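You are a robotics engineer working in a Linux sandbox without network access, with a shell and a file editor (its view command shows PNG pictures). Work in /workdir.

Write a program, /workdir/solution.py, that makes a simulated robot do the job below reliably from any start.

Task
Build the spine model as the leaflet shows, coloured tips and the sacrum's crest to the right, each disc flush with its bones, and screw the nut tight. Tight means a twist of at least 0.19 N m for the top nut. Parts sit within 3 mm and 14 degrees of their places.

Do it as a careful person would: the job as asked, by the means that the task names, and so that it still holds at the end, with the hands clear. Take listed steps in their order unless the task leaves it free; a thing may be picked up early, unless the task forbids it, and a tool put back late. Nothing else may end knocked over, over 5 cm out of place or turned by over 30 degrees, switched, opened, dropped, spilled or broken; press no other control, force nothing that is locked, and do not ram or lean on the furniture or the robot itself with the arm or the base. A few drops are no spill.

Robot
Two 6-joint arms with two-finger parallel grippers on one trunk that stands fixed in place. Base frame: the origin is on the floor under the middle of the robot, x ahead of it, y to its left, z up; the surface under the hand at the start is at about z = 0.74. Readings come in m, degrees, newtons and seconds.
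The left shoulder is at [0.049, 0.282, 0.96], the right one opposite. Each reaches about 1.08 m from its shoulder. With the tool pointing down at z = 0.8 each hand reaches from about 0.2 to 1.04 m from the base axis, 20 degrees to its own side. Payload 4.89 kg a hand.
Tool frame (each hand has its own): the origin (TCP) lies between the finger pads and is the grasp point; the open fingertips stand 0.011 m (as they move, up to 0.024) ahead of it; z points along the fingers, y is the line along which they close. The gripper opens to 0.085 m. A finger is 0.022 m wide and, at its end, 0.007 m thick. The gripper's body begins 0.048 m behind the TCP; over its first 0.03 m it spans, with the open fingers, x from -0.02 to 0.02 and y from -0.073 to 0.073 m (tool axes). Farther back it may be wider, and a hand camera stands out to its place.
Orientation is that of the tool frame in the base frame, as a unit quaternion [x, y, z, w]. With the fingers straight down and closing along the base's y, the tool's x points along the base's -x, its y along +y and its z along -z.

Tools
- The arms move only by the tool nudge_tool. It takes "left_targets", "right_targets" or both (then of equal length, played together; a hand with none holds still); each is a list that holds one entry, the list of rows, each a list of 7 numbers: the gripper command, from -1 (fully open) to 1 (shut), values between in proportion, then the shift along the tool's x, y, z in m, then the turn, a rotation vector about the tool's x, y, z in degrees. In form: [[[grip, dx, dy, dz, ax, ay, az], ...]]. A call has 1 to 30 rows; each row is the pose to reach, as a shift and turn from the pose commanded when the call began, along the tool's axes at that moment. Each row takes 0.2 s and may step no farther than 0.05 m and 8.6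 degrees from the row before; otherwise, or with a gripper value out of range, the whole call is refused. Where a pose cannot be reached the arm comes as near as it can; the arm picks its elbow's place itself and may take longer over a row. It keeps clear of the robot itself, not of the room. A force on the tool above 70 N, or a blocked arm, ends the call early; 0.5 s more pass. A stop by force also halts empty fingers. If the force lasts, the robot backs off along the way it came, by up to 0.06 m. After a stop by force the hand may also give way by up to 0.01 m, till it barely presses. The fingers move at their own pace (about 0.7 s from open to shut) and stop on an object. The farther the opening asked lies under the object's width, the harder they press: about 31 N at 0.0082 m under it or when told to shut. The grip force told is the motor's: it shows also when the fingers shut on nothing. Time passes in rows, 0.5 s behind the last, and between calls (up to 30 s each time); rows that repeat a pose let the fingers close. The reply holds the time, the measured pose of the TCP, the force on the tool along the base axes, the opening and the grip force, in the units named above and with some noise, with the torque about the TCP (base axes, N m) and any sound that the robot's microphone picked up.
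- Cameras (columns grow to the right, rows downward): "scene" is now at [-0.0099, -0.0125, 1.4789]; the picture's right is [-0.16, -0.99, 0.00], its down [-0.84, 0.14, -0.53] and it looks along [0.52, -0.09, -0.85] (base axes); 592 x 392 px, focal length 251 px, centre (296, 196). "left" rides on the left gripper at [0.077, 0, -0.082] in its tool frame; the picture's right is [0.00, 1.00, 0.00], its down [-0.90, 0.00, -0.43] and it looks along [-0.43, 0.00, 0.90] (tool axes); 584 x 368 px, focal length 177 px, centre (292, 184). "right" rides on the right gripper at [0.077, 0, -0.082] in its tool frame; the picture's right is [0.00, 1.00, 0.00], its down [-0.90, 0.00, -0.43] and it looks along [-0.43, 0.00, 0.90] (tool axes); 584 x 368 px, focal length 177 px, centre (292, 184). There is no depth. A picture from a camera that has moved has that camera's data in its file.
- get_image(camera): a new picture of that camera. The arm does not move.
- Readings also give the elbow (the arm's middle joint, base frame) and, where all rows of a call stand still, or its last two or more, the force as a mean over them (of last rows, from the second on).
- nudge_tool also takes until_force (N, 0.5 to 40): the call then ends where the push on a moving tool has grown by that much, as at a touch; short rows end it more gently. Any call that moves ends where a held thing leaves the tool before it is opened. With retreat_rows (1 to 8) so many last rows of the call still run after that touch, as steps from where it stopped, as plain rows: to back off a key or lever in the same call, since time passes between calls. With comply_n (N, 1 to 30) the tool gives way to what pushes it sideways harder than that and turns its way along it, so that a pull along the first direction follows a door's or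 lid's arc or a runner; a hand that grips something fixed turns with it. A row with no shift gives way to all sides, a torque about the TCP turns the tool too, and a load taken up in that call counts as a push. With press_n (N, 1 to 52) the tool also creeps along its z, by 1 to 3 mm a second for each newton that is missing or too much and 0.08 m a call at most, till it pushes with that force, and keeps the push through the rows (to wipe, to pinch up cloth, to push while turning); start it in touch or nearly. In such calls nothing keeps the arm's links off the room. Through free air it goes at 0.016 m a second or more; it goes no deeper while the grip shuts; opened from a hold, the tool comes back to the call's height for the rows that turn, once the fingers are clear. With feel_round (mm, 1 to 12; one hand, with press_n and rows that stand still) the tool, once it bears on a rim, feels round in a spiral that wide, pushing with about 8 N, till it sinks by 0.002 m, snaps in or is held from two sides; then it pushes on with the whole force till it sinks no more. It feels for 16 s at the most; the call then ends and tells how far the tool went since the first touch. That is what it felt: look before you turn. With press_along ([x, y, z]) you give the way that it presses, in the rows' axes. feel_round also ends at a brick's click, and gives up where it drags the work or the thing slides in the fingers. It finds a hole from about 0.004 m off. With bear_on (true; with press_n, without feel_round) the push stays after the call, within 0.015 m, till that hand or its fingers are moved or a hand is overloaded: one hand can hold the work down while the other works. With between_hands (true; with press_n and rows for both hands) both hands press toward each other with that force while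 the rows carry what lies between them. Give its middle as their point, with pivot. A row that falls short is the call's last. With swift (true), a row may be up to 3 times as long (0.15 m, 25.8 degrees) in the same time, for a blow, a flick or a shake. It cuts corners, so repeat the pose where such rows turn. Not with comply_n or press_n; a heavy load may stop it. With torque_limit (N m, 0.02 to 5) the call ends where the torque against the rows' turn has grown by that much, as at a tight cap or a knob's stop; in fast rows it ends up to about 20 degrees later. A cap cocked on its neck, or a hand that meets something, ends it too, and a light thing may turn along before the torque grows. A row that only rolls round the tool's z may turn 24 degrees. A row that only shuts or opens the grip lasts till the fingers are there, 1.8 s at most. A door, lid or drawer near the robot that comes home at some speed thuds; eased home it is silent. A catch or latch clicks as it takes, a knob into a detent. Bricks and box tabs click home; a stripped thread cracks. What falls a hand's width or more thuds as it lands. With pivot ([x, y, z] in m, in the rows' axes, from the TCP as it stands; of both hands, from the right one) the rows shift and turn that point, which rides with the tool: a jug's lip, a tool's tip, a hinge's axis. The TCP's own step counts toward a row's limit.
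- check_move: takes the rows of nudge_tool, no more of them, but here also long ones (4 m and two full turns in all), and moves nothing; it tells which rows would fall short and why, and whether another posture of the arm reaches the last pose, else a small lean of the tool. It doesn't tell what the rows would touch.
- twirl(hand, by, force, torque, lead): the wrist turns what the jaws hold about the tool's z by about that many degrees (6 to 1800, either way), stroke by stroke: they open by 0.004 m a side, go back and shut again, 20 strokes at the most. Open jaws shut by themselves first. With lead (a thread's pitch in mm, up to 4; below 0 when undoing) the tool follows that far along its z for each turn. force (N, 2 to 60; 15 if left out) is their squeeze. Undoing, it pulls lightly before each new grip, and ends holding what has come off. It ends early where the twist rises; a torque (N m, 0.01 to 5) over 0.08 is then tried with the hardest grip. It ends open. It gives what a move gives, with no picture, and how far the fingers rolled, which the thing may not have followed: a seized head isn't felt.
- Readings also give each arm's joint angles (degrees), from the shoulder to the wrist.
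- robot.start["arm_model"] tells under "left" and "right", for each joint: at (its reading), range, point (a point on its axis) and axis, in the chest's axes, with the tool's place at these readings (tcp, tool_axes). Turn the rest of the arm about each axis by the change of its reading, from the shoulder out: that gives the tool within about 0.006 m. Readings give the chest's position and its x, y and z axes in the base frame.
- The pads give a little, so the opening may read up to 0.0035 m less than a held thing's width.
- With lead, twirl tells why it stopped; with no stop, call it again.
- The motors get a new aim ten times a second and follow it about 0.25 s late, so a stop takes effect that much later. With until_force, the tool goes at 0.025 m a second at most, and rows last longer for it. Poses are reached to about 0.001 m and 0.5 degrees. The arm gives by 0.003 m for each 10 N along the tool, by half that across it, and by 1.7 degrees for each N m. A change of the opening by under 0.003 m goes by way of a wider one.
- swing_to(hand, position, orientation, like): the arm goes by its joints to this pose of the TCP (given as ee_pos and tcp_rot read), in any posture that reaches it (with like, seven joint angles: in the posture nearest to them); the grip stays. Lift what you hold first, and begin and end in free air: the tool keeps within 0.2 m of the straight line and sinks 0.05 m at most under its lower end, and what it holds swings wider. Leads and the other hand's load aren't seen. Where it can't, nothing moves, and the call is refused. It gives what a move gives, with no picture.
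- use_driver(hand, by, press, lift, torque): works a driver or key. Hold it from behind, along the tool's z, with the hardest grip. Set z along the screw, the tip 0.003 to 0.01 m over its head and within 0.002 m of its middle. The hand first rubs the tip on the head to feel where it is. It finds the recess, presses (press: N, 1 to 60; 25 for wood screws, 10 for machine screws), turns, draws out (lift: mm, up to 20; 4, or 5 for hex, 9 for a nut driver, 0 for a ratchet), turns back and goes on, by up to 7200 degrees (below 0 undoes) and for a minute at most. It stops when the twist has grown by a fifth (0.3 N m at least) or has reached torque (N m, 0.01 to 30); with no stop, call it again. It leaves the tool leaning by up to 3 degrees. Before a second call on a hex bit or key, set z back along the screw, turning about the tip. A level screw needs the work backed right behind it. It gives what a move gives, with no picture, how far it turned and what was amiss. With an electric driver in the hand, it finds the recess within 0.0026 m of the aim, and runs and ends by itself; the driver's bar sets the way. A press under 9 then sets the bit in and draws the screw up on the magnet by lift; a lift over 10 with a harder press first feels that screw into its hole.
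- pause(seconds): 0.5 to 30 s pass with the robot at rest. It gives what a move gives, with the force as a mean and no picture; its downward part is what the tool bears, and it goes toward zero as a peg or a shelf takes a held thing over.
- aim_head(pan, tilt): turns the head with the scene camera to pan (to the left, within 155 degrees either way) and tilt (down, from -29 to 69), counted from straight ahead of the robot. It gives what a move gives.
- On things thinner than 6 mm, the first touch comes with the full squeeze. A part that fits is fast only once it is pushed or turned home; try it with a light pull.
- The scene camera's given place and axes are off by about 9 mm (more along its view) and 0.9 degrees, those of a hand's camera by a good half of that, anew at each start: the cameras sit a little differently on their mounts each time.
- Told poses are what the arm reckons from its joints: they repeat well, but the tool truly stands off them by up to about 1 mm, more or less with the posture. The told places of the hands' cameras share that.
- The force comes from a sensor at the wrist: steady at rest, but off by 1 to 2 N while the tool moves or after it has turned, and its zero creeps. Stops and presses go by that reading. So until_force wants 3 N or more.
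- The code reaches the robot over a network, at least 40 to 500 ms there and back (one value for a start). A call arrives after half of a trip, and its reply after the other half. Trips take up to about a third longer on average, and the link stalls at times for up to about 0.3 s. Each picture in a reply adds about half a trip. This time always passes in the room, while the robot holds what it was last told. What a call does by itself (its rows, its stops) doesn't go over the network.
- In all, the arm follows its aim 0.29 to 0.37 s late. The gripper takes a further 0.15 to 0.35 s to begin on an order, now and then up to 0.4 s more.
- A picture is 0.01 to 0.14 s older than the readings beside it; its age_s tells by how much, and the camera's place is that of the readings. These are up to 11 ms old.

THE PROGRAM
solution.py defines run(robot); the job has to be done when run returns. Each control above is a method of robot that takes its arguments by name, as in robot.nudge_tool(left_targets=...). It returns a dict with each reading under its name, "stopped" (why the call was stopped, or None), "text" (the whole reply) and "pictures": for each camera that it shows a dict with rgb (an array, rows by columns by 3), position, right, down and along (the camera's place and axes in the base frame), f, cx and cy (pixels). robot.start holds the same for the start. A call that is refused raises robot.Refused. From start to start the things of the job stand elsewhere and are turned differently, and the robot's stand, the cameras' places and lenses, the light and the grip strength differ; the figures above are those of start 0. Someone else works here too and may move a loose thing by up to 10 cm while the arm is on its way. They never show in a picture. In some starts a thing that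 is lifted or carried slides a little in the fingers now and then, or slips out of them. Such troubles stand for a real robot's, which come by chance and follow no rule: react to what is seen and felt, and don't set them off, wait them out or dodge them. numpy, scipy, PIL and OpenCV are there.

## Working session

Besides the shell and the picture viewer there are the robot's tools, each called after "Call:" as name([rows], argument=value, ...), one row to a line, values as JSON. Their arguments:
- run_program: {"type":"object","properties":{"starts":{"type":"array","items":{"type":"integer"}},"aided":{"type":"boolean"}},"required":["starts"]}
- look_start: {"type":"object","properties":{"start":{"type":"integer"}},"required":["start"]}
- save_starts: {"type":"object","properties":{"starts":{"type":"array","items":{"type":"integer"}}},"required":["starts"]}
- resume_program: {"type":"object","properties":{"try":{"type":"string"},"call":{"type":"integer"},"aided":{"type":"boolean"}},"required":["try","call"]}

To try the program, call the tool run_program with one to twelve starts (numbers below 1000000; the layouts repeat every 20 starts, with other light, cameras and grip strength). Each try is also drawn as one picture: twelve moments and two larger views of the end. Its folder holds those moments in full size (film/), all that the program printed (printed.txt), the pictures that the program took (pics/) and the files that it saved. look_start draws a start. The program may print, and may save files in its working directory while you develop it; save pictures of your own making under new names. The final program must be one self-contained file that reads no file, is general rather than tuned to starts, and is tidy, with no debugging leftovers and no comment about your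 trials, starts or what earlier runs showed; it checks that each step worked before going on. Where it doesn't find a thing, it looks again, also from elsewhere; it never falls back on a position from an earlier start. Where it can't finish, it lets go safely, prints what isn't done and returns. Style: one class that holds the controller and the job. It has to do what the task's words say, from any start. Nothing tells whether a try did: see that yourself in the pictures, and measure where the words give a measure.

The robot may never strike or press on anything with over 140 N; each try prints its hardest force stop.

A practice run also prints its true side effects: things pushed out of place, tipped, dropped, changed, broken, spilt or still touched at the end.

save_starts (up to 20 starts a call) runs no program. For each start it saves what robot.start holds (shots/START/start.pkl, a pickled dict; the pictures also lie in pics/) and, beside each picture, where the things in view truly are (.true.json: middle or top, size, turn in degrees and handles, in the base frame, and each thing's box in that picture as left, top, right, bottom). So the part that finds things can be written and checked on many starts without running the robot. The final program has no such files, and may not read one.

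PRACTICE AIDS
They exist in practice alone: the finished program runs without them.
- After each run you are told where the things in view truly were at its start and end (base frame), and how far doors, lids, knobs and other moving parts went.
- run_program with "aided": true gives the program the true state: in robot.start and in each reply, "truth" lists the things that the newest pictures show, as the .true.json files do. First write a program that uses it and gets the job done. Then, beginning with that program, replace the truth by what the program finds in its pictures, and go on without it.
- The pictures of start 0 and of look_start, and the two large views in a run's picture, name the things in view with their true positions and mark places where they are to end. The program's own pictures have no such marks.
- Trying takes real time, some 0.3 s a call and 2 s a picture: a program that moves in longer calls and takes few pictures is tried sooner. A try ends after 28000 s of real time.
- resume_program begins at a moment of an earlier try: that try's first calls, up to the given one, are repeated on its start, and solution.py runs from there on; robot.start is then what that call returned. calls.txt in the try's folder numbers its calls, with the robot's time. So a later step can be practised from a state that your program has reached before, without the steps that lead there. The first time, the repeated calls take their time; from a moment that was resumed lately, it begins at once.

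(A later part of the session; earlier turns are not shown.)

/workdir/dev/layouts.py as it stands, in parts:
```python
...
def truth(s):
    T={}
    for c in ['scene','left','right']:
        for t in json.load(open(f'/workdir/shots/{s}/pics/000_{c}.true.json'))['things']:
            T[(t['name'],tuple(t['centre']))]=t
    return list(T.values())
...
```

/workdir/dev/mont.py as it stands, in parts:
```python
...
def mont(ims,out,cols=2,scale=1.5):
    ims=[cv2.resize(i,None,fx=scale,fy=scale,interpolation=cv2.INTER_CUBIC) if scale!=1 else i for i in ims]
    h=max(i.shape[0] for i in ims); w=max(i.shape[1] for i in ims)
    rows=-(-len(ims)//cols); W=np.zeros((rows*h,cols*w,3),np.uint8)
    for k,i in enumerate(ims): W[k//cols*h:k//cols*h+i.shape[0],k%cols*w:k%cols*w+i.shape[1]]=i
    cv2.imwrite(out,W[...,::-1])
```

```bash
cd /workdir && ls && ls dev runs && cat dev/lib.py
```

```text
dev
pics
runs
shots
solution.py
start0
tab.py
dev:
board0.py
cal0.pkl
e1.py
e2.py
e3.py
e4.py
e5.py
geo.py
layouts.py
lib.py
mont.py
rect.py
rect2.py
shapefit.py

runs:
002_start1
003_start0
004_start0
005_start0
006_start0
007_start0
008_start1
008_start10
008_start11
008_start13
008_start14
008_start17
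008_start18
008_start3
008_start4
008_start5
008_start8
008_start9
import numpy as np, pickle
from scipy.spatial.transform import Rotation as Rot
DOWN=np.diag([-1.,1,-1])
def Rz(a): return Rot.from_euler('z',a,degrees=True).as_matrix()
def Ry(a): return Rot.from_euler('y',a,degrees=True).as_matrix()
def Rx(a): return Rot.from_euler('x',a,degrees=True).as_matrix()
def ori(yaw,tilt=0):
    "tilt>0: fingers point toward heading, camera below; tilt<0 camera on top"
    return Rz(yaw)@Ry(-tilt)@DOWN
CAM=np.array([0.077,0,-0.082]); ALONG=np.array([-0.43,0,0.9029])
class B:
    def __init__(s,robot):
        s.r=robot; s.s=robot.start; s.g={'left':-1,'right':-1}; s.shots=[]
    def pose(s,h): return np.array(s.s[h+'_ee_pos']),Rot.from_quat(s.s[h+'_tcp_rot']).as_matrix()
    def go(s,h,p,R=None,step=0.04,astep=8,hold=1,**kw):
        for it in range(10):
            p0,R0=s.pose(h)
            if R is None: R=R0
            d=R0.T@(np.array(p)-p0); w=Rot.from_matrix(R0.T@R).as_rotvec(degrees=True)
            n=int(max(1,np.ceil(np.linalg.norm(d)/step),np.ceil(np.linalg.norm(w)/astep)))
            rows=[[s.g[h],*(d*k/n),*(w*k/n)] for k in range(1,n+1)]
            rows+= [rows[-1]]*hold
            s.s=s.r.nudge_tool(**{h+'_targets':[[list(map(float,r)) for r in rows[:30]]]},**kw)
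            if s.s['stopped']: print('stopped',s.s['stopped']); break
            if n<=30: break
        p1,R1=s.pose(h)
        print(h,'t',s.s['t'],'err',np.round((p1-p)*1000,1),np.round(Rot.from_matrix(R1@R.T).as_rotvec(degrees=True),2),'F',s.s[h+'_ft_force'],'w',s.s[h+'_grip_width'],s.s[h+'_joint angles'],list(s.s['pictures']))
        return s.s
    def grip(s,h,g):
        s.g[h]=g
        s.s=s.r.nudge_tool(**{h+'_targets':[[[g,0,0,0,0,0,0]]*2]})
        print('grip',g,s.s[h+'_grip_width'],s.s[h+'_finger_force'],s.s[h+'_ft_force'],s.s['t'])
    def shot(s,cam,tag=''):
        r=s.r.get_image(camera=cam)
        s.shots.append(dict(tag=tag,cam=cam,pic=r['pictures'][cam],state={k:v for k,v in s.s.items() if k not in('pictures',)},truth=r.get('truth')))
        return r
    def save(s): pickle.dump(s.shots,open('shots.pkl','wb'))
    def look(s,h,target,dist,yaw,tilt,tag=''):
        R=ori(yaw,tilt); p=np.array(target)-R@ALONG*dist-R@CAM
        s.go(h,p,R); return s.shot(h,tag)
SIDE={'left':1,'right':-1}
def ik(h,p,R):
    m=np.diag([1.,SIDE[h],1]); R=m@R@m; W=m@p-0.242*R[:,2]-[0.06,0.42,0.96]
    r=np.hypot(W[0],W[1]); q1=-np.arctan2(W[1],W[0])-np.arcsin(0.134/r)
    phi,dl,q7=Rot.from_matrix(Rz(np.degrees(q1))@R@DOWN).as_euler('YXZ')
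    x=np.sqrt(r*r-0.134**2)-0.1*np.cos(phi); z=W[2]+0.1*np.sin(phi)
    c=(x*x+z*z-0.425**2-0.392**2)/(2*0.425*0.392)
    q4=np.arccos(np.clip(c,-1,1)); q2=np.arctan2(x,z)-np.arctan2(0.392*np.sin(q4),0.425+0.392*np.cos(q4))
    return np.degrees([q1,q2,0,q4,q2+q4-phi,dl+np.pi/2,q7])
def fkR(h,q):
    m=np.diag([1.,SIDE[h],1]); return m@Rz(-q[0])@Ry(q[1]+q[3]-q[4])@Rx(q[5]-90)@Rz(q[6])@DOWN@m
def travel(b,h,p,R):
    p0,R0=b.pose(h); q0=ik(h,p0,R0); q1=ik(h,np.array(p),R); print('travel to',q1.round())
    n=int(max(np.linalg.norm(p-p0)/0.04,(abs(q1-q0)[[0,5,6]].sum()+abs((q1-q0)@[0,1,0,1,-1,0,0]))/8))+1
    W=[(p0+(p-p0)*k/n,fkR(h,q0+(q1-q0)*k/n)) for k in range(1,n+1)]
    for i in range(0,n,30):
        p0,R0=b.pose(h)
        rows=[[float(v) for v in [b.g[h],*(R0.T@(a-p0)),*Rot.from_matrix(R0.T@A).as_rotvec(degrees=True)]] for a,A in W[i:i+30]]
        b.s=b.r.nudge_tool(**{h+'_targets':[rows]})
        if b.s['stopped']: print('STOPPED',b.s['stopped'])
    print('   got',b.s['t'],b.s[h+'_joint angles'])
```

```bash
cd /workdir && cat dev/shapefit.py && cat dev/geo.py && cat dev/board0.py && cat dev/layouts.py && cat dev/mont.py
```

```text
import sys,pickle,numpy as np,cv2
sys.path.insert(0,'/workdir/dev')
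from mont import mont
from lib import Rz,Rot
from geo import proj
import geo
np.set_printoptions(suppress=True,linewidth=160,precision=2)
cal,H=pickle.load(open('dev/cal0.pkl','rb'))
cal={k:v[:6] for k,v in cal.items()}
S6=[s for s in pickle.load(open('runs/006_start0/shots.pkl','rb'))]
S=geo.S+S6[:1]
k=np.arange(60)+.5; zz=1-k/30; BALL=np.c_[np.sqrt(1-zz**2)*np.cos(2.39996*k),np.sqrt(1-zz**2)*np.sin(2.39996*k),zz]
def ring(z,a,b,x=0,e=2,eb=None,n=40):
    t=np.arange(n)*2*np.pi/n; c,s=np.cos(t),np.sin(t); p=2/np.where(c>0,eb or e,e)
    return np.c_[x+a*np.sign(c)*abs(c)**p,b*np.sign(s)*abs(s)**p,np.full(n,z)]
def loft(rs): return [np.r_[a,b] for a,b in zip(rs,rs[1:])]
def caps(p,q,r): return np.r_[p+BALL*r,q+BALL*r]
def prism(xz,h): return np.array([[x,y,z] for x,z in xz for y in(-h,h)])
def vert(P,n):
    a,b,x0,L=[P[n+k] for k in('a','b','x','L')]; g=P.get
    out=loft([ring(z,a*f,b*f,x0,g('e'),g('eb')) for z,f in[(0,1),(g('rz'),g('rf')),(13,g('waist')),(26-g('rz'),g('rf')),(26,1)]])
    half=[caps([-3,g('py'),g('pz')],[g('px'),g('py'),g('pz')],g('pr')),caps([g('px'),g('py'),g('pz')],[g('lx'),0,g('lz')],g('lr')),
      caps([g('t0x'),15,g('t0z')],[g('t1x'),L,g('t1z')],g('tr')),[g('t1x'),L,g('t1z')]+BALL*g('tR'),
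      [g('sx'),g('sy'),g('sz')]+BALL*[g('sa'),g('sb'),g('sc')],[g('ix'),g('iy'),g('iz')]+BALL*[g('ia'),g('ib'),g('ic')]]
    back=half+[h*[1,-1,1] for h in half]+[prism([(19,g('b0')),(g('bx'),g('b1')),(g('bx'),g('b2')),(19,g('b3'))],g('bh')),
      prism([(g('bx'),g('c0')),(g('cx')-3,g('c0')),(g('cx'),g('c1')),(g('cx'),g('c2')),(g('cx')-4,g('c3')),(g('bx'),g('c4'))],g('ch'))]
    return out+[h+[x0+a,0,0] for h in back]
PV=dict(e=2.3,eb=3,rz=3,rf=0.99,waist=.9,py=13,pz=16,px=10,pr=4.5,lx=19,lz=13,lr=4.5,t0x=7,t0z=16,t1x=11,t1z=16,tr=3.6,tR=4.5,sx=14,sy=15,sz=23,sa=4.5,sb=3.5,sc=8,ix=18,iy=9,iz=7,ia=4,ib=3.5,ic=6,b0=7,b1=5,b2=19,b3=20,bx=33,bh=3,c0=4,c1=7,c2=14,c3=18,c4=20,cx=47,ch=4.2)
for n,a,b,x,L in[('red',17,25.5,-1.5,43),('ora',16.5,24.5,-4.5,40),('yel',16,23.3,-6,44),('gre',15.5,22.2,-4,38),('blu',14.5,21,0,34)]:
    PV.update({n+'a':a,n+'b':b,n+'x':x,n+'L':L})
def disc(P,n): return [np.concatenate([ring(z,P['a']-i,P['b']-i,0,P['e']) for z,i in[(0,P['i']),(P['z'],0),(10-P['z'],0),(10,P['i'])]])]
PD=dict(a=16.5,b=23,e=2.1,i=1,z=1.5)
def nut(P,n): return [np.r_[ring(0,P['c'],P['c']),ring(P['z'],P['c'],P['c'])],np.concatenate([ring(z,r,r) for z,r in[(P['z'],P['t']),(P['z']+1,P['r']),(P['z2'],P['r']),(15,P['t'])]])]
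PN=dict(c=8,z=4,t=12,r=12.8,z2=14)
ZS=[0,14,28,40,47,53,60]
def sac(P,n): return loft([ring(z,P[f'a{z}'],P[f'b{z}'],0,P['e']) for z in ZS])+[prism([(8,P['z0']),(P['x1'],P['z1']),(P['x2'],P['z2']),(P['x3'],P['z3']),(P['x4'],P['z4']),(14,P['z4'])],P['h'])]
PS=dict(e=2.1,z0=6,x1=20,z1=8,x2=31,z2=30,x3=32,z3=46,x4=26,z4=52,h=3.5)
for z,a,b in zip(ZS,[13,14,15.5,17,18,18.5,17.5],[17,24,32,41,47,50,46.5]): PS.update({f'a{z}':a,f'b{z}':b})
def verts(fn,P,n,hole,top):
    pcs=fn(P,n); 
    rim=ring(top,P['hole'],P['hole']) if n=='nut' else np.array([[i*P['hole'],j*P['hole'],top] for i,j in[(1,1),(1,-1),(-1,-1),(-1,1)]])
    return pcs+[rim]
def contour(s,pcs,R,t,step=2.0,K=3):
    V=np.concatenate(pcs)*1e-3@R.T+t; uv,z=proj(s,V,cal[s['cam']])
    if z.min()<0.02: return None
    o=uv.min(0)-4; sz=((uv.max(0)-o+4)*K).astype(int)
    if sz.max()>1200: return None
    M=np.zeros(sz[::-1],np.uint8); I=[];J=[];Wt=[];N=[];hole=[]; b=0
    for k,p in enumerate(pcs):
        h=cv2.convexHull(np.float32(uv[b:b+len(p)]),returnPoints=False)[:,0]+b; b+=len(p); h2=np.roll(h,-1)
        last=k==len(pcs)-1
        if last and (s['pic']['position']-V[-1])@R[:,2]<0.4*np.linalg.norm(s['pic']['position']-V[-1]): continue
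        cv2.fillConvexPoly(M,np.int32((uv[h]-o)*K*16),1,shift=4)
        d=uv[h2]-uv[h]; l=np.linalg.norm(d,axis=1)+1e-9; c=np.r_[0,np.cumsum(l)]
        u=np.arange(step/2,c[-1],step/2 if last else step); e=np.searchsorted(c,u)-1; w=(u-c[e])/l[e]
        if last and len(p)==4: ok=np.minimum(w,1-w)*l[e]>2; e,w=e[ok],w[ok]
        I.append(h[e]);J.append(h2[e]);Wt.append(w);N.append((d/l[:,None])[e][:,::-1]*[1,-1]);hole.append(np.full(len(e),last))
    I,J,Wt,N,hole=map(np.concatenate,(I,J,Wt,N,hole)); U=uv[I]*(1-Wt[:,None])+uv[J]*Wt[:,None]
    ok=np.ones(len(U),bool)
    for dd in(0.5,2.5):
        q=np.round((U+N*dd-o)*K).astype(int); ok&=M[q[:,1],q[:,0]]==0
    ok=(ok|hole)&(U[:,0]>5)&(U[:,0]<578)&(U[:,1]>5)&(U[:,1]<362)
    return I[ok],J[ok],Wt[ok],N[ok],U[ok],hole[ok]
def measure(s,U,N,L):
    im=np.float32(s['pic']['rgb']); ts=np.arange(-L-1,L+1.01,0.25)
    Q=np.float32(U[:,None]+N[:,None]*ts[None,:,None]); T=np.float32(N[:,::-1]*[1,-1])[:,None]
    pr=sum(cv2.remap(im,(Q+T*k)[...,0],(Q+T*k)[...,1],cv2.INTER_CUBIC) for k in(-.7,0,.7))/3
    g=np.linalg.norm(pr[:,6:]-pr[:,:-6],axis=2); ts=ts[3:-3]
    pk=(g[:,1:-1]>=g[:,2:])&(g[:,1:-1]>=g[:,:-2]); sc=g[:,1:-1]*pk*np.exp(-(ts[1:-1]/L)**2/2)
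    j=sc.argmax(1)+1; i=np.arange(len(U)); a,b,c=g[i,j-1],g[i,j],g[i,j+1]
    return ts[j]+0.125*np.clip((a-c)/np.minimum(a-2*b+c,-1e-6),-1,1),np.clip((sc.max(1)-12)/25,0,1),pr
def fit(fn,P,items,top,prior=1.0,out='pics/m2.png',nshow=12,free=()):
    P=dict(P); P.setdefault('hole',4.3); keys=list(P); P0=dict(P)
    for it,L in enumerate([6,4,3,3,2,2,2,1.5,1.5,1.5]):
        A=[];B=[];ims=[];E=[]; nk=len(keys)
        for m,(n,pose,views) in enumerate(items):
            R,t=pose; pcs=verts(fn,P,n,0,top); V=np.concatenate(pcs)
            dV=[(np.concatenate(verts(fn,{**P,k:P[k]+0.01},n,0,top))-V)/0.01 for k in keys]
            for s in views:
                if np.linalg.norm(s['pic']['position']-t)>0.26: continue
                c=contour(s,pcs,R,t)
                if c is None or len(c[0])<20: continue
                I,J,W,N,U,hole=c; W=W[:,None]; d,w,pr=measure(s,U,N,L)
                w=w*((pr.max(2).min(1)>38)|hole)
                if w.mean()<0.45: continue
                X=(V[I]*(1-W)+V[J]*W)*1e-3@R.T+t; u0=proj(s,X,cal[s['cam']])[0]
                G=np.stack([((proj(s,X+e*1e-5,cal[s['cam']])[0]-u0)*N).sum(1)*100 for e in np.eye(3)],1)
                Jm=np.zeros((len(U),nk+6*len(items)))
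                if it>1:
                    for k in range(nk): Jm[:,k]=(((dV[k][I]*(1-W)+dV[k][J]*W)@R.T)*G).sum(1)
                Jm[:,nk+6*m:nk+6*m+3]=G; Jm[:,nk+6*m+3:nk+6*m+6]=np.cross((X-t)*1e3,G)*np.pi/180
                ww=np.sqrt(w/(1+(d/(L/4))**2)); A.append(Jm*ww[:,None]);B.append(d*ww);E.append(d[w>0.5])
                o=(U.min(0)+U.max(0))/2; k=290/(np.ptp(U,axis=0).max()+10)
                im=cv2.warpAffine(s['pic']['rgb'],np.c_[np.eye(2)*k,150-o*k],(300,300),flags=cv2.INTER_CUBIC)
                for u in U: cv2.circle(im,np.int32((u-o)*k+150.5),1,(255,0,255),-1)
                ims.append((k,im))
        A=np.concatenate(A);B=np.concatenate(B)
        reg=np.r_[[prior*(20 if k in('rf','waist') else 1) for k in keys],np.concatenate([[.01]*6 if m in free else[0.01,0.01,3,5,5,0.01] for m in range(len(items))])]
        x=np.linalg.lstsq(np.r_[A,np.diag(reg)],np.r_[B,reg*np.r_[[P0[k]-P[k] for k in keys],np.zeros(6*len(items))]],rcond=None)[0]
        for k,dx in zip(keys,x): P[k]+=dx
        for m,(n,pose,_) in enumerate(items):
            d=x[nk+6*m:nk+6*m+6]; pose[1]=pose[1]+d[:3]*1e-3; pose[0]=Rot.from_rotvec(d[3:],degrees=True).as_matrix()@pose[0]
    print('med',np.median(abs(np.concatenate(E))),len(ims),{k:round(float(v),2) for k,v in P.items()})
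    for n,pose,_ in items: print(n,pose[1]*1000,Rot.from_matrix(pose[0]).as_euler('ZYX',degrees=True))
    ims.sort(key=lambda a:a[0]); return [i for _,i in ims[:nshow]]
if __name__=='__main__':
    H['gre']=np.array([0.339,0.141,0.775])-Rz(75)@[0.0205,0,0]
    it=lambda n,y:(n,[Rz(y),np.r_[H[n][:2],0.7488]],S)
    a=fit(vert,PV,[it(n,y) for n,y in[('red',-170),('ora',104),('yel',-90),('gre',75),('blu',-90)]],26)
    b=fit(disc,PD,[it(n,y) for n,y in[('d1',-163),('d2',-123),('d3',50),('d4',-94),('d5',139)]],10,nshow=3)
    c=fit(nut,{**PN,'hole':3.1},[it('nut',0)],15,nshow=3)
    d=fit(sac,PS,[it('sac',-90)],60,nshow=6,prior=0.3)
    mont(a+b+c+d,'pics/m2.png',6,1)
import sys,pickle,numpy as np,cv2
sys.path.insert(0,'/workdir/dev')
from mont import mont
from scipy.spatial.transform import Rotation as Rot
from scipy.optimize import least_squares
from lib import Rz
np.set_printoptions(suppress=True,linewidth=160,precision=4)
S=pickle.load(open('runs/003_start0/shots.pkl','rb'))+pickle.load(open('runs/004_start0/shots.pkl','rb'))
S=[s for s in S if s['cam']!='scene']
def proj(s,P,c):
    p=s['pic']; R=np.array([p['right'],p['down'],p['along']])
    Q=(np.atleast_2d(P)-p['position'])@R.T
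    Q=Q@Rot.from_rotvec(c[:3]).as_matrix().T+c[3:6]
    x=Q[:,:2]/Q[:,2:]
    if len(c)>6: x=x*(1+c[6]+c[7]*(x**2).sum(1,keepdims=True))
    return x*p['f']+[p['cx']-.5,p['cy']-.5],Q[:,2]
if __name__=='__main__':
    H={'d1':[0.371,-0.045,0.759],'d2':[0.558,-0.206,0.759],'d3':[0.434,-0.197,0.759],'d4':[0.457,0.058,0.759],'d5':[0.621,0.216,0.759],'nut':[0.583,-0.116,0.764],'sac':[0.587,-0.001,0.809]}
    for n,c,y in [('red',[0.351,-0.328],-170),('ora',[0.491,0.149],104),('yel',[0.6,-0.308],-90),('gre',[0.339,0.141],75),('blu',[0.49,-0.314],-90)]:
        H[n]=np.array([*c,0.775])-Rz(y)@[0.016,0,0]
    names=list(H); X=np.array([H[n] for n in names],float)
    cal={'left':np.zeros(8),'right':np.zeros(8)}
    for it in range(3):
        obs=[]
        for k,s in enumerate(S):
            g=s['pic']['rgb'].astype(np.float32).max(2)
            uv,z=proj(s,X,cal[s['cam']])
            for i in range(len(X)):
                d=s['pic']['position']-X[i]
                if not(0.04<z[i]<0.4 and 25<uv[i,0]<560 and 25<uv[i,1]<230) or d[2]/np.linalg.norm(d)<0.35: continue
                sz=177*0.009/z[i]; K=int(sz*2.2)|1
                bg=cv2.morphologyEx(cv2.GaussianBlur(g,(0,0),0.7),cv2.MORPH_CLOSE,np.ones((K,K)))
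                dk=1-g/np.maximum(bg,1)
                n,L,st,ce=cv2.connectedComponentsWithStats(np.uint8((dk>0.42)&(bg>70)))
                best=None
                for j in range(1,n):
                    if 0.2*sz*sz<st[j,4]<2.2*sz*sz:
                        e=np.linalg.norm(ce[j]-uv[i])
                        if e<(177*(0.009 if it==0 else 0.003)/z[i]+1.5) and (best is None or e<best[0]): best=(e,j)
                if best:
                    m=cv2.dilate(np.uint8(L==best[1]),np.ones((3,3)))*np.clip((dk-0.1)/0.45,0,1)
                    yy,xx=np.nonzero(m); w=m[yy,xx]
                    obs.append((k,i,np.array([xx@w,yy@w])/w.sum()))
        def res(x):
            c={'left':x[:8],'right':x[8:16]}; Y=x[16:].reshape(-1,3)
            return np.concatenate([proj(S[k],Y[i],c[S[k]['cam']])[0][0]-u for k,i,u in obs]+[(Y-X).ravel()*1, x[[6,7,14,15]]*(1000 if it<2 else 1)])
        r=least_squares(res,np.r_[cal['left'],cal['right'],X.ravel()],loss='soft_l1',f_scale=0.3,x_scale=0.001)
        cal={'left':r.x[:8],'right':r.x[8:16]}; X=r.x[16:].reshape(-1,3)
        print(len(obs),np.median(abs(r.fun[:2*len(obs)])),cal)
    for i,n in enumerate(names): print(n,X[i],sum(o[1]==i for o in obs))
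    pickle.dump((cal,dict(zip(names,X))),open('dev/cal0.pkl','wb'))
import sys,pickle,numpy as np,cv2
sys.path.insert(0,'dev')
from mont import mont
np.set_printoptions(suppress=True,linewidth=160,precision=3)
def board(p):
    im=cv2.GaussianBlur(np.float32(p['rgb']),(0,0),1)+4
    xs=np.arange(0.1,1.1,0.005); ys=np.arange(-0.8,0.8,0.005)
    P=np.stack([*np.meshgrid(xs,ys,indexing='ij'),np.full((len(xs),len(ys)),0.749)],-1)
    Q=(P-p['position'])@np.array([p['right'],p['down'],p['along']]).T
    uv=np.float32(Q[...,:2]/np.maximum(Q[...,2:],0.01)*p['f']+[p['cx']-.5,p['cy']-.5])
    o=np.log(cv2.remap(im,uv,None,cv2.INTER_LINEAR,borderValue=(1,1,1)))
    ab=o[...,[0,2]]-o[...,1:2]
    white=np.median(ab[o.min(2)>np.percentile(o.min(2),90)],0); ab-=white
    m=np.float32((np.hypot(ab[...,0]+0.17,ab[...,1]+0.08)<0.09))
    sc=cv2.blur(m,(120,68)); i,j=np.unravel_index(cv2.GaussianBlur(sc,(0,0),2).argmax(),sc.shape)
    return np.array([xs[i],ys[j]]),sc.max(),white,np.median(ab[i-30:i+30,j-55:j+55].reshape(-1,2),0)
if __name__=='__main__':
    for s in range(20):
        d=pickle.load(open(f'shots/{s}/start.pkl','rb'))
        print(s,*board(d['pictures']['scene']),'|',*board(d['pictures']['left']))
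import json,pickle,numpy as np,cv2
def truth(s):
    T={}
    for c in ['scene','left','right']:
        for t in json.load(open(f'/workdir/shots/{s}/pics/000_{c}.true.json'))['things']:
            T[(t['name'],tuple(t['centre']))]=t
    return list(T.values())
if __name__=='__main__':
    W=np.full((5*300,4*450,3),255,np.uint8)
    for s in range(20):
        T=truth(s); rod=None
        for t in T:
            if t['name']=='rod stand': rod=np.array(t['centre'][:2])
        if rod is None:
            k=[t['centre'] for t in T if t['name']=='kneading disc' and round(t['centre'][0]*1000)%50==38]
            g=[t['centre'] for t in T if t['name']=='idler gear']
            rod=np.array(k[0][:2])+[-0.023,0.4] if k else np.array(g[0][:2])+[-0.13,0.385]
        odd=[(t['name'],t['tilt'],t['foot_top_z']) for t in T if any(w in t['name'] for w in ['spinal','vert','nut','sacr']) and (t['tilt']>0 or abs(t['foot_top_z'][0]-0.749)>0.0015)]
        sac=[(np.round(np.array(t['centre'][:2])-rod,3).tolist(),t['yaw']) for t in T if 'sacr' in t['name']]
        print(s,rod.round(3),sac,odd)
        o=np.array([s%4*450+225,s//4*300+180])
        def px(p): return o+np.array([-(p[1]-rod[1]),-(p[0]-rod[0])])*600
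        def box(c,sz,yaw,col):
            a=np.radians(yaw);R=np.array([[np.cos(a),-np.sin(a)],[np.sin(a),np.cos(a)]])
            P=[px(np.array(c[:2])+R@np.array([i*sz[0]/2,j*sz[1]/2])) for i,j in [(1,1),(1,-1),(-1,-1),(-1,1)]]
            cv2.polylines(W,[np.int32(P)],True,col,1,cv2.LINE_AA)
            cv2.line(W,np.int32(px(c)),np.int32(px(np.array(c[:2])+R@[sz[0]/2,0])),col,1,cv2.LINE_AA)
        box(rod+[0.02,0],[0.6,0.34],-90,(0,120,0)); box(rod,[0.15,0.11],-90,(0,0,0))
        cv2.putText(W,str(s),o+[-220,-140],0,0.6,(0,0,0))
        for t in T:
            col={'red':(0,0,255),'ora':(0,128,255),'yel':(0,200,200),'gre':(0,200,0),'blu':(255,0,0),'mod':(120,0,120),'top':(0,80,120)}.get(t['name'][:3],(160,160,0) if t['name']=='spinal disc' else None)
            if col: box(t['centre'],t['size'],t['yaw'],col)
    cv2.imwrite('pics/m1.png',W)
import sys,pickle,numpy as np,cv2
def mont(ims,out,cols=2,scale=1.5):
    ims=[cv2.resize(i,None,fx=scale,fy=scale,interpolation=cv2.INTER_CUBIC) if scale!=1 else i for i in ims]
    h=max(i.shape[0] for i in ims); w=max(i.shape[1] for i in ims)
    rows=-(-len(ims)//cols); W=np.zeros((rows*h,cols*w,3),np.uint8)
    for k,i in enumerate(ims): W[k//cols*h:k//cols*h+i.shape[0],k%cols*w:k%cols*w+i.shape[1]]=i
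    cv2.imwrite(out,W[...,::-1])
```

```bash
cd /workdir && cat solution.py | tail -60; python -c "
import pickle,sys
sys.path.insert(0,'dev')
from mont import mont
S=pickle.load(open('runs/008_start9/shots.pkl','rb'))
print([(s['tag'],s['cam']) for s in S])
print(S[0]['pic'].keys(), S[0]['truth'][0])
mont([s['pic']['rgb'] for s in S if s['cam']!='scene'],'pics/m1.png',3,1)
"
```

```text
    def grip(s,h,g):
        s.g[h]=g
        s.s=s.r.nudge_tool(**{h+'_targets':[[[g,0,0,0,0,0,0]]*2]})
        print('grip',g,s.s[h+'_grip_width'],s.s[h+'_finger_force'],s.s[h+'_ft_force'],s.s['t'])
    def shot(s,cam,tag=''):
        r=s.r.get_image(camera=cam)
        s.shots.append(dict(tag=tag,cam=cam,pic=r['pictures'][cam],state={k:v for k,v in s.s.items() if k not in('pictures',)},truth=r.get('truth')))
        return r
    def save(s): pickle.dump(s.shots,open('shots.pkl','wb'))
    def look(s,h,target,dist,yaw,tilt,tag=''):
        R=ori(yaw,tilt); p=np.array(target)-R@ALONG*dist-R@CAM
        s.go(h,p,R); return s.shot(h,tag)
SIDE={'left':1,'right':-1}
def ik(h,p,R):
    m=np.diag([1.,SIDE[h],1]); R=m@R@m; W=m@p-0.242*R[:,2]-[0.06,0.42,0.96]
    r=np.hypot(W[0],W[1]); q1=-np.arctan2(W[1],W[0])-np.arcsin(0.134/r)
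    phi,dl,q7=Rot.from_matrix(Rz(np.degrees(q1))@R@DOWN).as_euler('YXZ')
    x=np.sqrt(r*r-0.134**2)-0.1*np.cos(phi); z=W[2]+0.1*np.sin(phi)
    c=(x*x+z*z-0.425**2-0.392**2)/(2*0.425*0.392)
    q4=np.arccos(np.clip(c,-1,1)); q2=np.arctan2(x,z)-np.arctan2(0.392*np.sin(q4),0.425+0.392*np.cos(q4))
    return np.degrees([q1,q2,0,q4,q2+q4-phi,dl+np.pi/2,q7])
def fkR(h,q):
    m=np.diag([1.,SIDE[h],1]); return m@Rz(-q[0])@Ry(q[1]+q[3]-q[4])@Rx(q[5]-90)@Rz(q[6])@DOWN@m
def travel(b,h,p,R):
    p0,R0=b.pose(h); q0=ik(h,p0,R0); q1=ik(h,np.array(p),R); print('travel to',q1.round())
    n=int(max(np.linalg.norm(p-p0)/0.04,(abs(q1-q0)[[0,5,6]].sum()+abs((q1-q0)@[0,1,0,1,-1,0,0]))/8))+1
    W=[(p0+(p-p0)*k/n,fkR(h,q0+(q1-q0)*k/n)) for k in range(1,n+1)]
    for i in range(0,n,30):
        p0,R0=b.pose(h)
        rows=[[float(v) for v in [b.g[h],*(R0.T@(a-p0)),*Rot.from_matrix(R0.T@A).as_rotvec(degrees=True)]] for a,A in W[i:i+30]]
        b.s=b.r.nudge_tool(**{h+'_targets':[rows]})
        if b.s['stopped']: print('STOPPED',b.s['stopped'])
    print('   got',b.s['t'],b.s[h+'_joint angles'])
def board(p):
    im=cv2.GaussianBlur(np.float32(p['rgb']),(0,0),1)+4
    xs=np.arange(0.1,1.1,0.005); ys=np.arange(-0.8,0.8,0.005)
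    P=np.stack([*np.meshgrid(xs,ys,indexing='ij'),np.full((len(xs),len(ys)),0.749)],-1)
    Q=(P-p['position'])@np.array([p['right'],p['down'],p['along']]).T
    uv=np.float32(Q[...,:2]/np.maximum(Q[...,2:],0.01)*p['f']+[p['cx']-.5,p['cy']-.5])
    o=np.log(cv2.remap(im,uv,None,cv2.INTER_LINEAR,borderValue=(1,1,1)))
    ab=o[...,[0,2]]-o[...,1:2]
    white=np.median(ab[o.min(2)>np.percentile(o.min(2),90)],0); ab-=white
    m=np.float32((np.hypot(ab[...,0]+0.17,ab[...,1]+0.08)<0.09))
    sc=cv2.blur(m,(120,68)); i,j=np.unravel_index(cv2.GaussianBlur(sc,(0,0),2).argmax(),sc.shape)
    return np.array([xs[i],ys[j]]),sc.max(),white,np.median(ab[i-30:i+30,j-55:j+55].reshape(-1,2),0)
import cv2,time
def run(robot):
    b=B(robot); t0=time.time()
    c=np.r_[board(robot.start['pictures']['scene'])[0],0.749]
    for h,s in SIDE.items():
        p,R=b.pose(h); b.go(h,[p[0],p[1],max(p[2],1.08)]); b.go(h,[0.45,0.55*s,1.12])
    for h,s in SIDE.items():
        for yaw,tilt,cam in [(0,-12,(0,.15,.42)),(0,-15,(.08,.15,.25)),(0,0,(-.12,.15,.24)),(-90,15,(-.1,.36,.24)),(90,-30,(.08,.30,.25))]:
            R=ori(yaw*s,tilt); p=c+np.array(cam)*[1,s,1]-R@CAM
            travel(b,h,p,R); b.shot(h,'survey')
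        if h=='left':
            r=robot.check_move(left_targets=[[[-1,0,0,0.05,0,0,0],[-1,0.5,0.3,0.05,0,0,0],[-1,0,0.6,0,0,0,0],[-1,0,-0.6,0,0,0,0]]]); print(r)
            travel(b,h,np.array([0.45,0.55*s,1.12]),ori(0,0))
    b.shot('scene'); print('real',t0,time.time())
    b.save()
[('survey', 'left'), ('survey', 'left'), ('survey', 'left'), ('survey', 'left'), ('survey', 'left'), ('survey', 'right'), ('survey', 'right'), ('survey', 'right'), ('survey', 'right'), ('survey', 'right'), ('', 'scene')]
dict_keys(['position', 'right', 'down', 'along', 'f', 'cx', 'cy', 'age_s', 'rgb']) {'name': 'model sacrum', 'centre': [0.612, 0.014, 0.779], 'size': [0.051, 0.1, 0.06], 'yaw': 100.0, 'tilt': 0, 'foot_top_z': [0.749, 0.809]}
```

View /workdir/pics/m1.png

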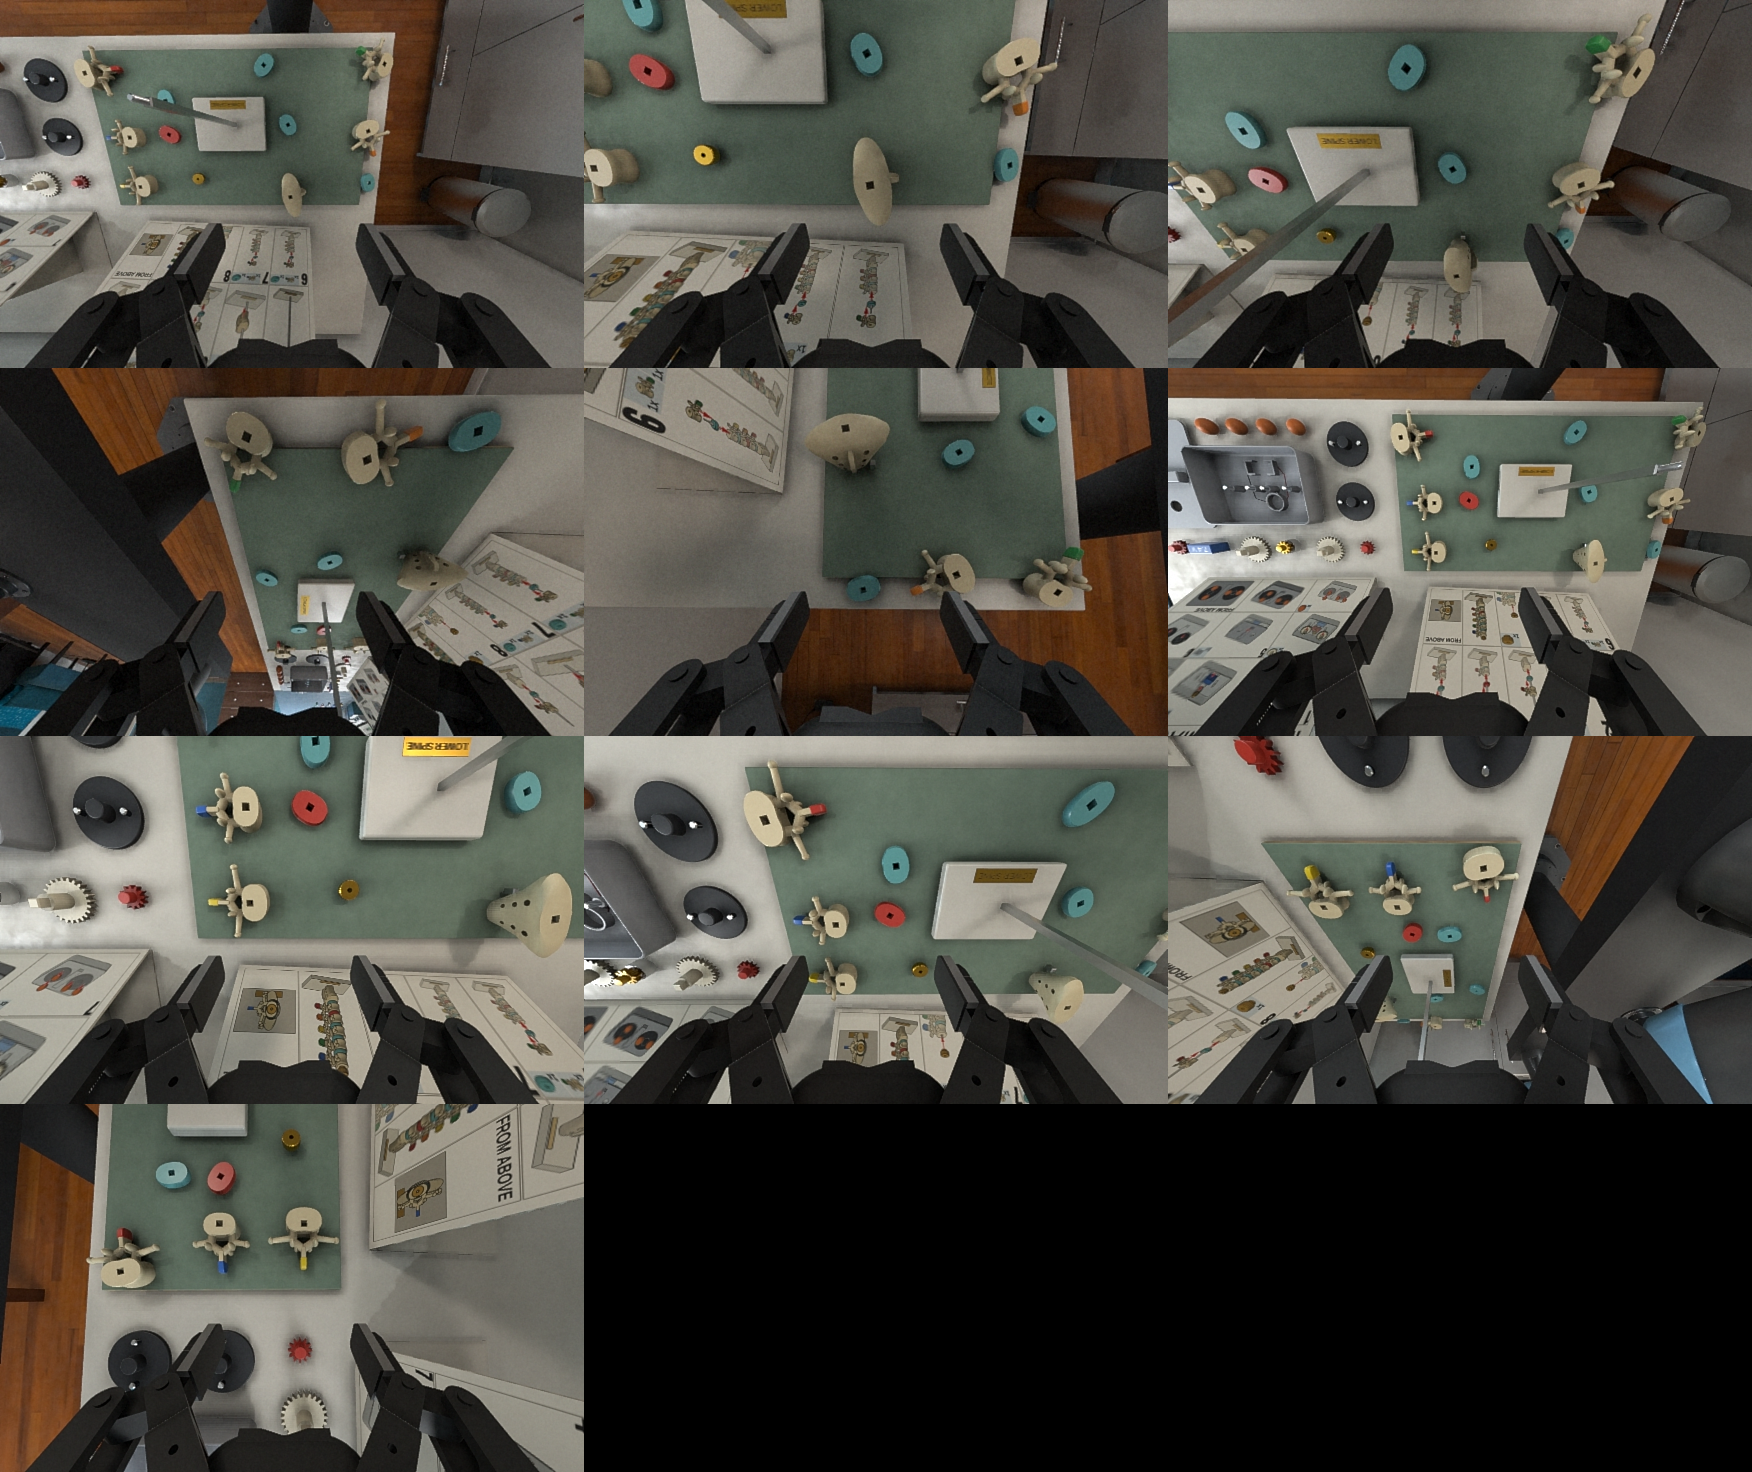

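```bash
cd /workdir && df -h . | tail -1; ls runs/008_start9 runs/008_start9/pics | head -30; cat runs/008_start9/calls.txt | head -5; cat > dev/leaf.py <<'E'
import sys,pickle,numpy as np,cv2
sys.path.insert(0,'dev')
from layouts import truth
from mont import mont
from lib import Rz
ims=[]
for s in range(20):
    T=truth(s); d=pickle.load(open(f'shots/{s}/start.pkl','rb'))
    L=[t for t in T if 'leaflet' in t['name']]
    st=[t['centre'] for t in T if t['name']=='rod stand']
    print(s,st,[(t['name'],t['centre'],t['size'],t['yaw']) for t in L])
E
python dev/leaf.py
```

```text
/dev/vda        252G  1.8G   80G   3% /
runs/008_start9:
calls.txt
film
film.png
pics
printed.txt
shots.pkl
solution.py

runs/008_start9/pics:
000_left.json
000_left.png
000_right.json
000_right.png
000_scene.json
000_scene.png
008_left.json
008_left.png
010_left.json
010_left.png
012_left.json
012_left.png
015_left.json
015_left.png
018_left.json
018_left.png
023_right.json
023_right.png
025_right.json
025_right.png
1 1.1 s nudge_tool
2 4.5 s nudge_tool
3 5.7 s nudge_tool
4 8.0 s nudge_tool
5 12.4 s nudge_tool
0 [] [('machine leaflet', [0.769, -0.66, 0.873], [0.42, 0.193, 0.265], -90.0)]
1 [[0.615, -0.075, 0.884]] []
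2 [] []
3 [] [('spine leaflet', [0.817, -0.064, 0.873], [0.42, 0.193, 0.265], -80.0)]
4 [[0.515, 0.025, 0.884]] []
5 [] [('spine leaflet', [0.823, -0.117, 0.873], [0.42, 0.193, 0.265], -85.0)]
6 [[0.615, -0.025, 0.884]] []
7 [[0.515, -0.025, 0.884]] []
8 [] [('spine leaflet', [0.789, 0.05, 0.873], [0.42, 0.193, 0.265], -93.0)]
9 [[0.465, -0.125, 0.884]] [('spine leaflet', [0.804, -0.161, 0.873], [0.42, 0.193, 0.265], -93.0)]
10 [] [('machine leaflet', [0.719, -0.71, 0.873], [0.42, 0.193, 0.265], -90.0)]
11 [] [('spine leaflet', [0.829, -0.008, 0.873], [0.42, 0.193, 0.265], -96.0)]
12 [] [('spine leaflet', [0.855, -0.186, 0.873], [0.42, 0.193, 0.265], -92.0)]
13 [] []
14 [[0.565, -0.025, 0.884]] []
15 [[0.565, 0.025, 0.884]] []
16 [] []
17 [[0.515, 0.025, 0.884]] []
18 [[0.565, -0.075, 0.884]] []
19 [] [('spine leaflet', [0.864, 0.129, 0.873], [0.42, 0.193, 0.265], -99.0)]
```

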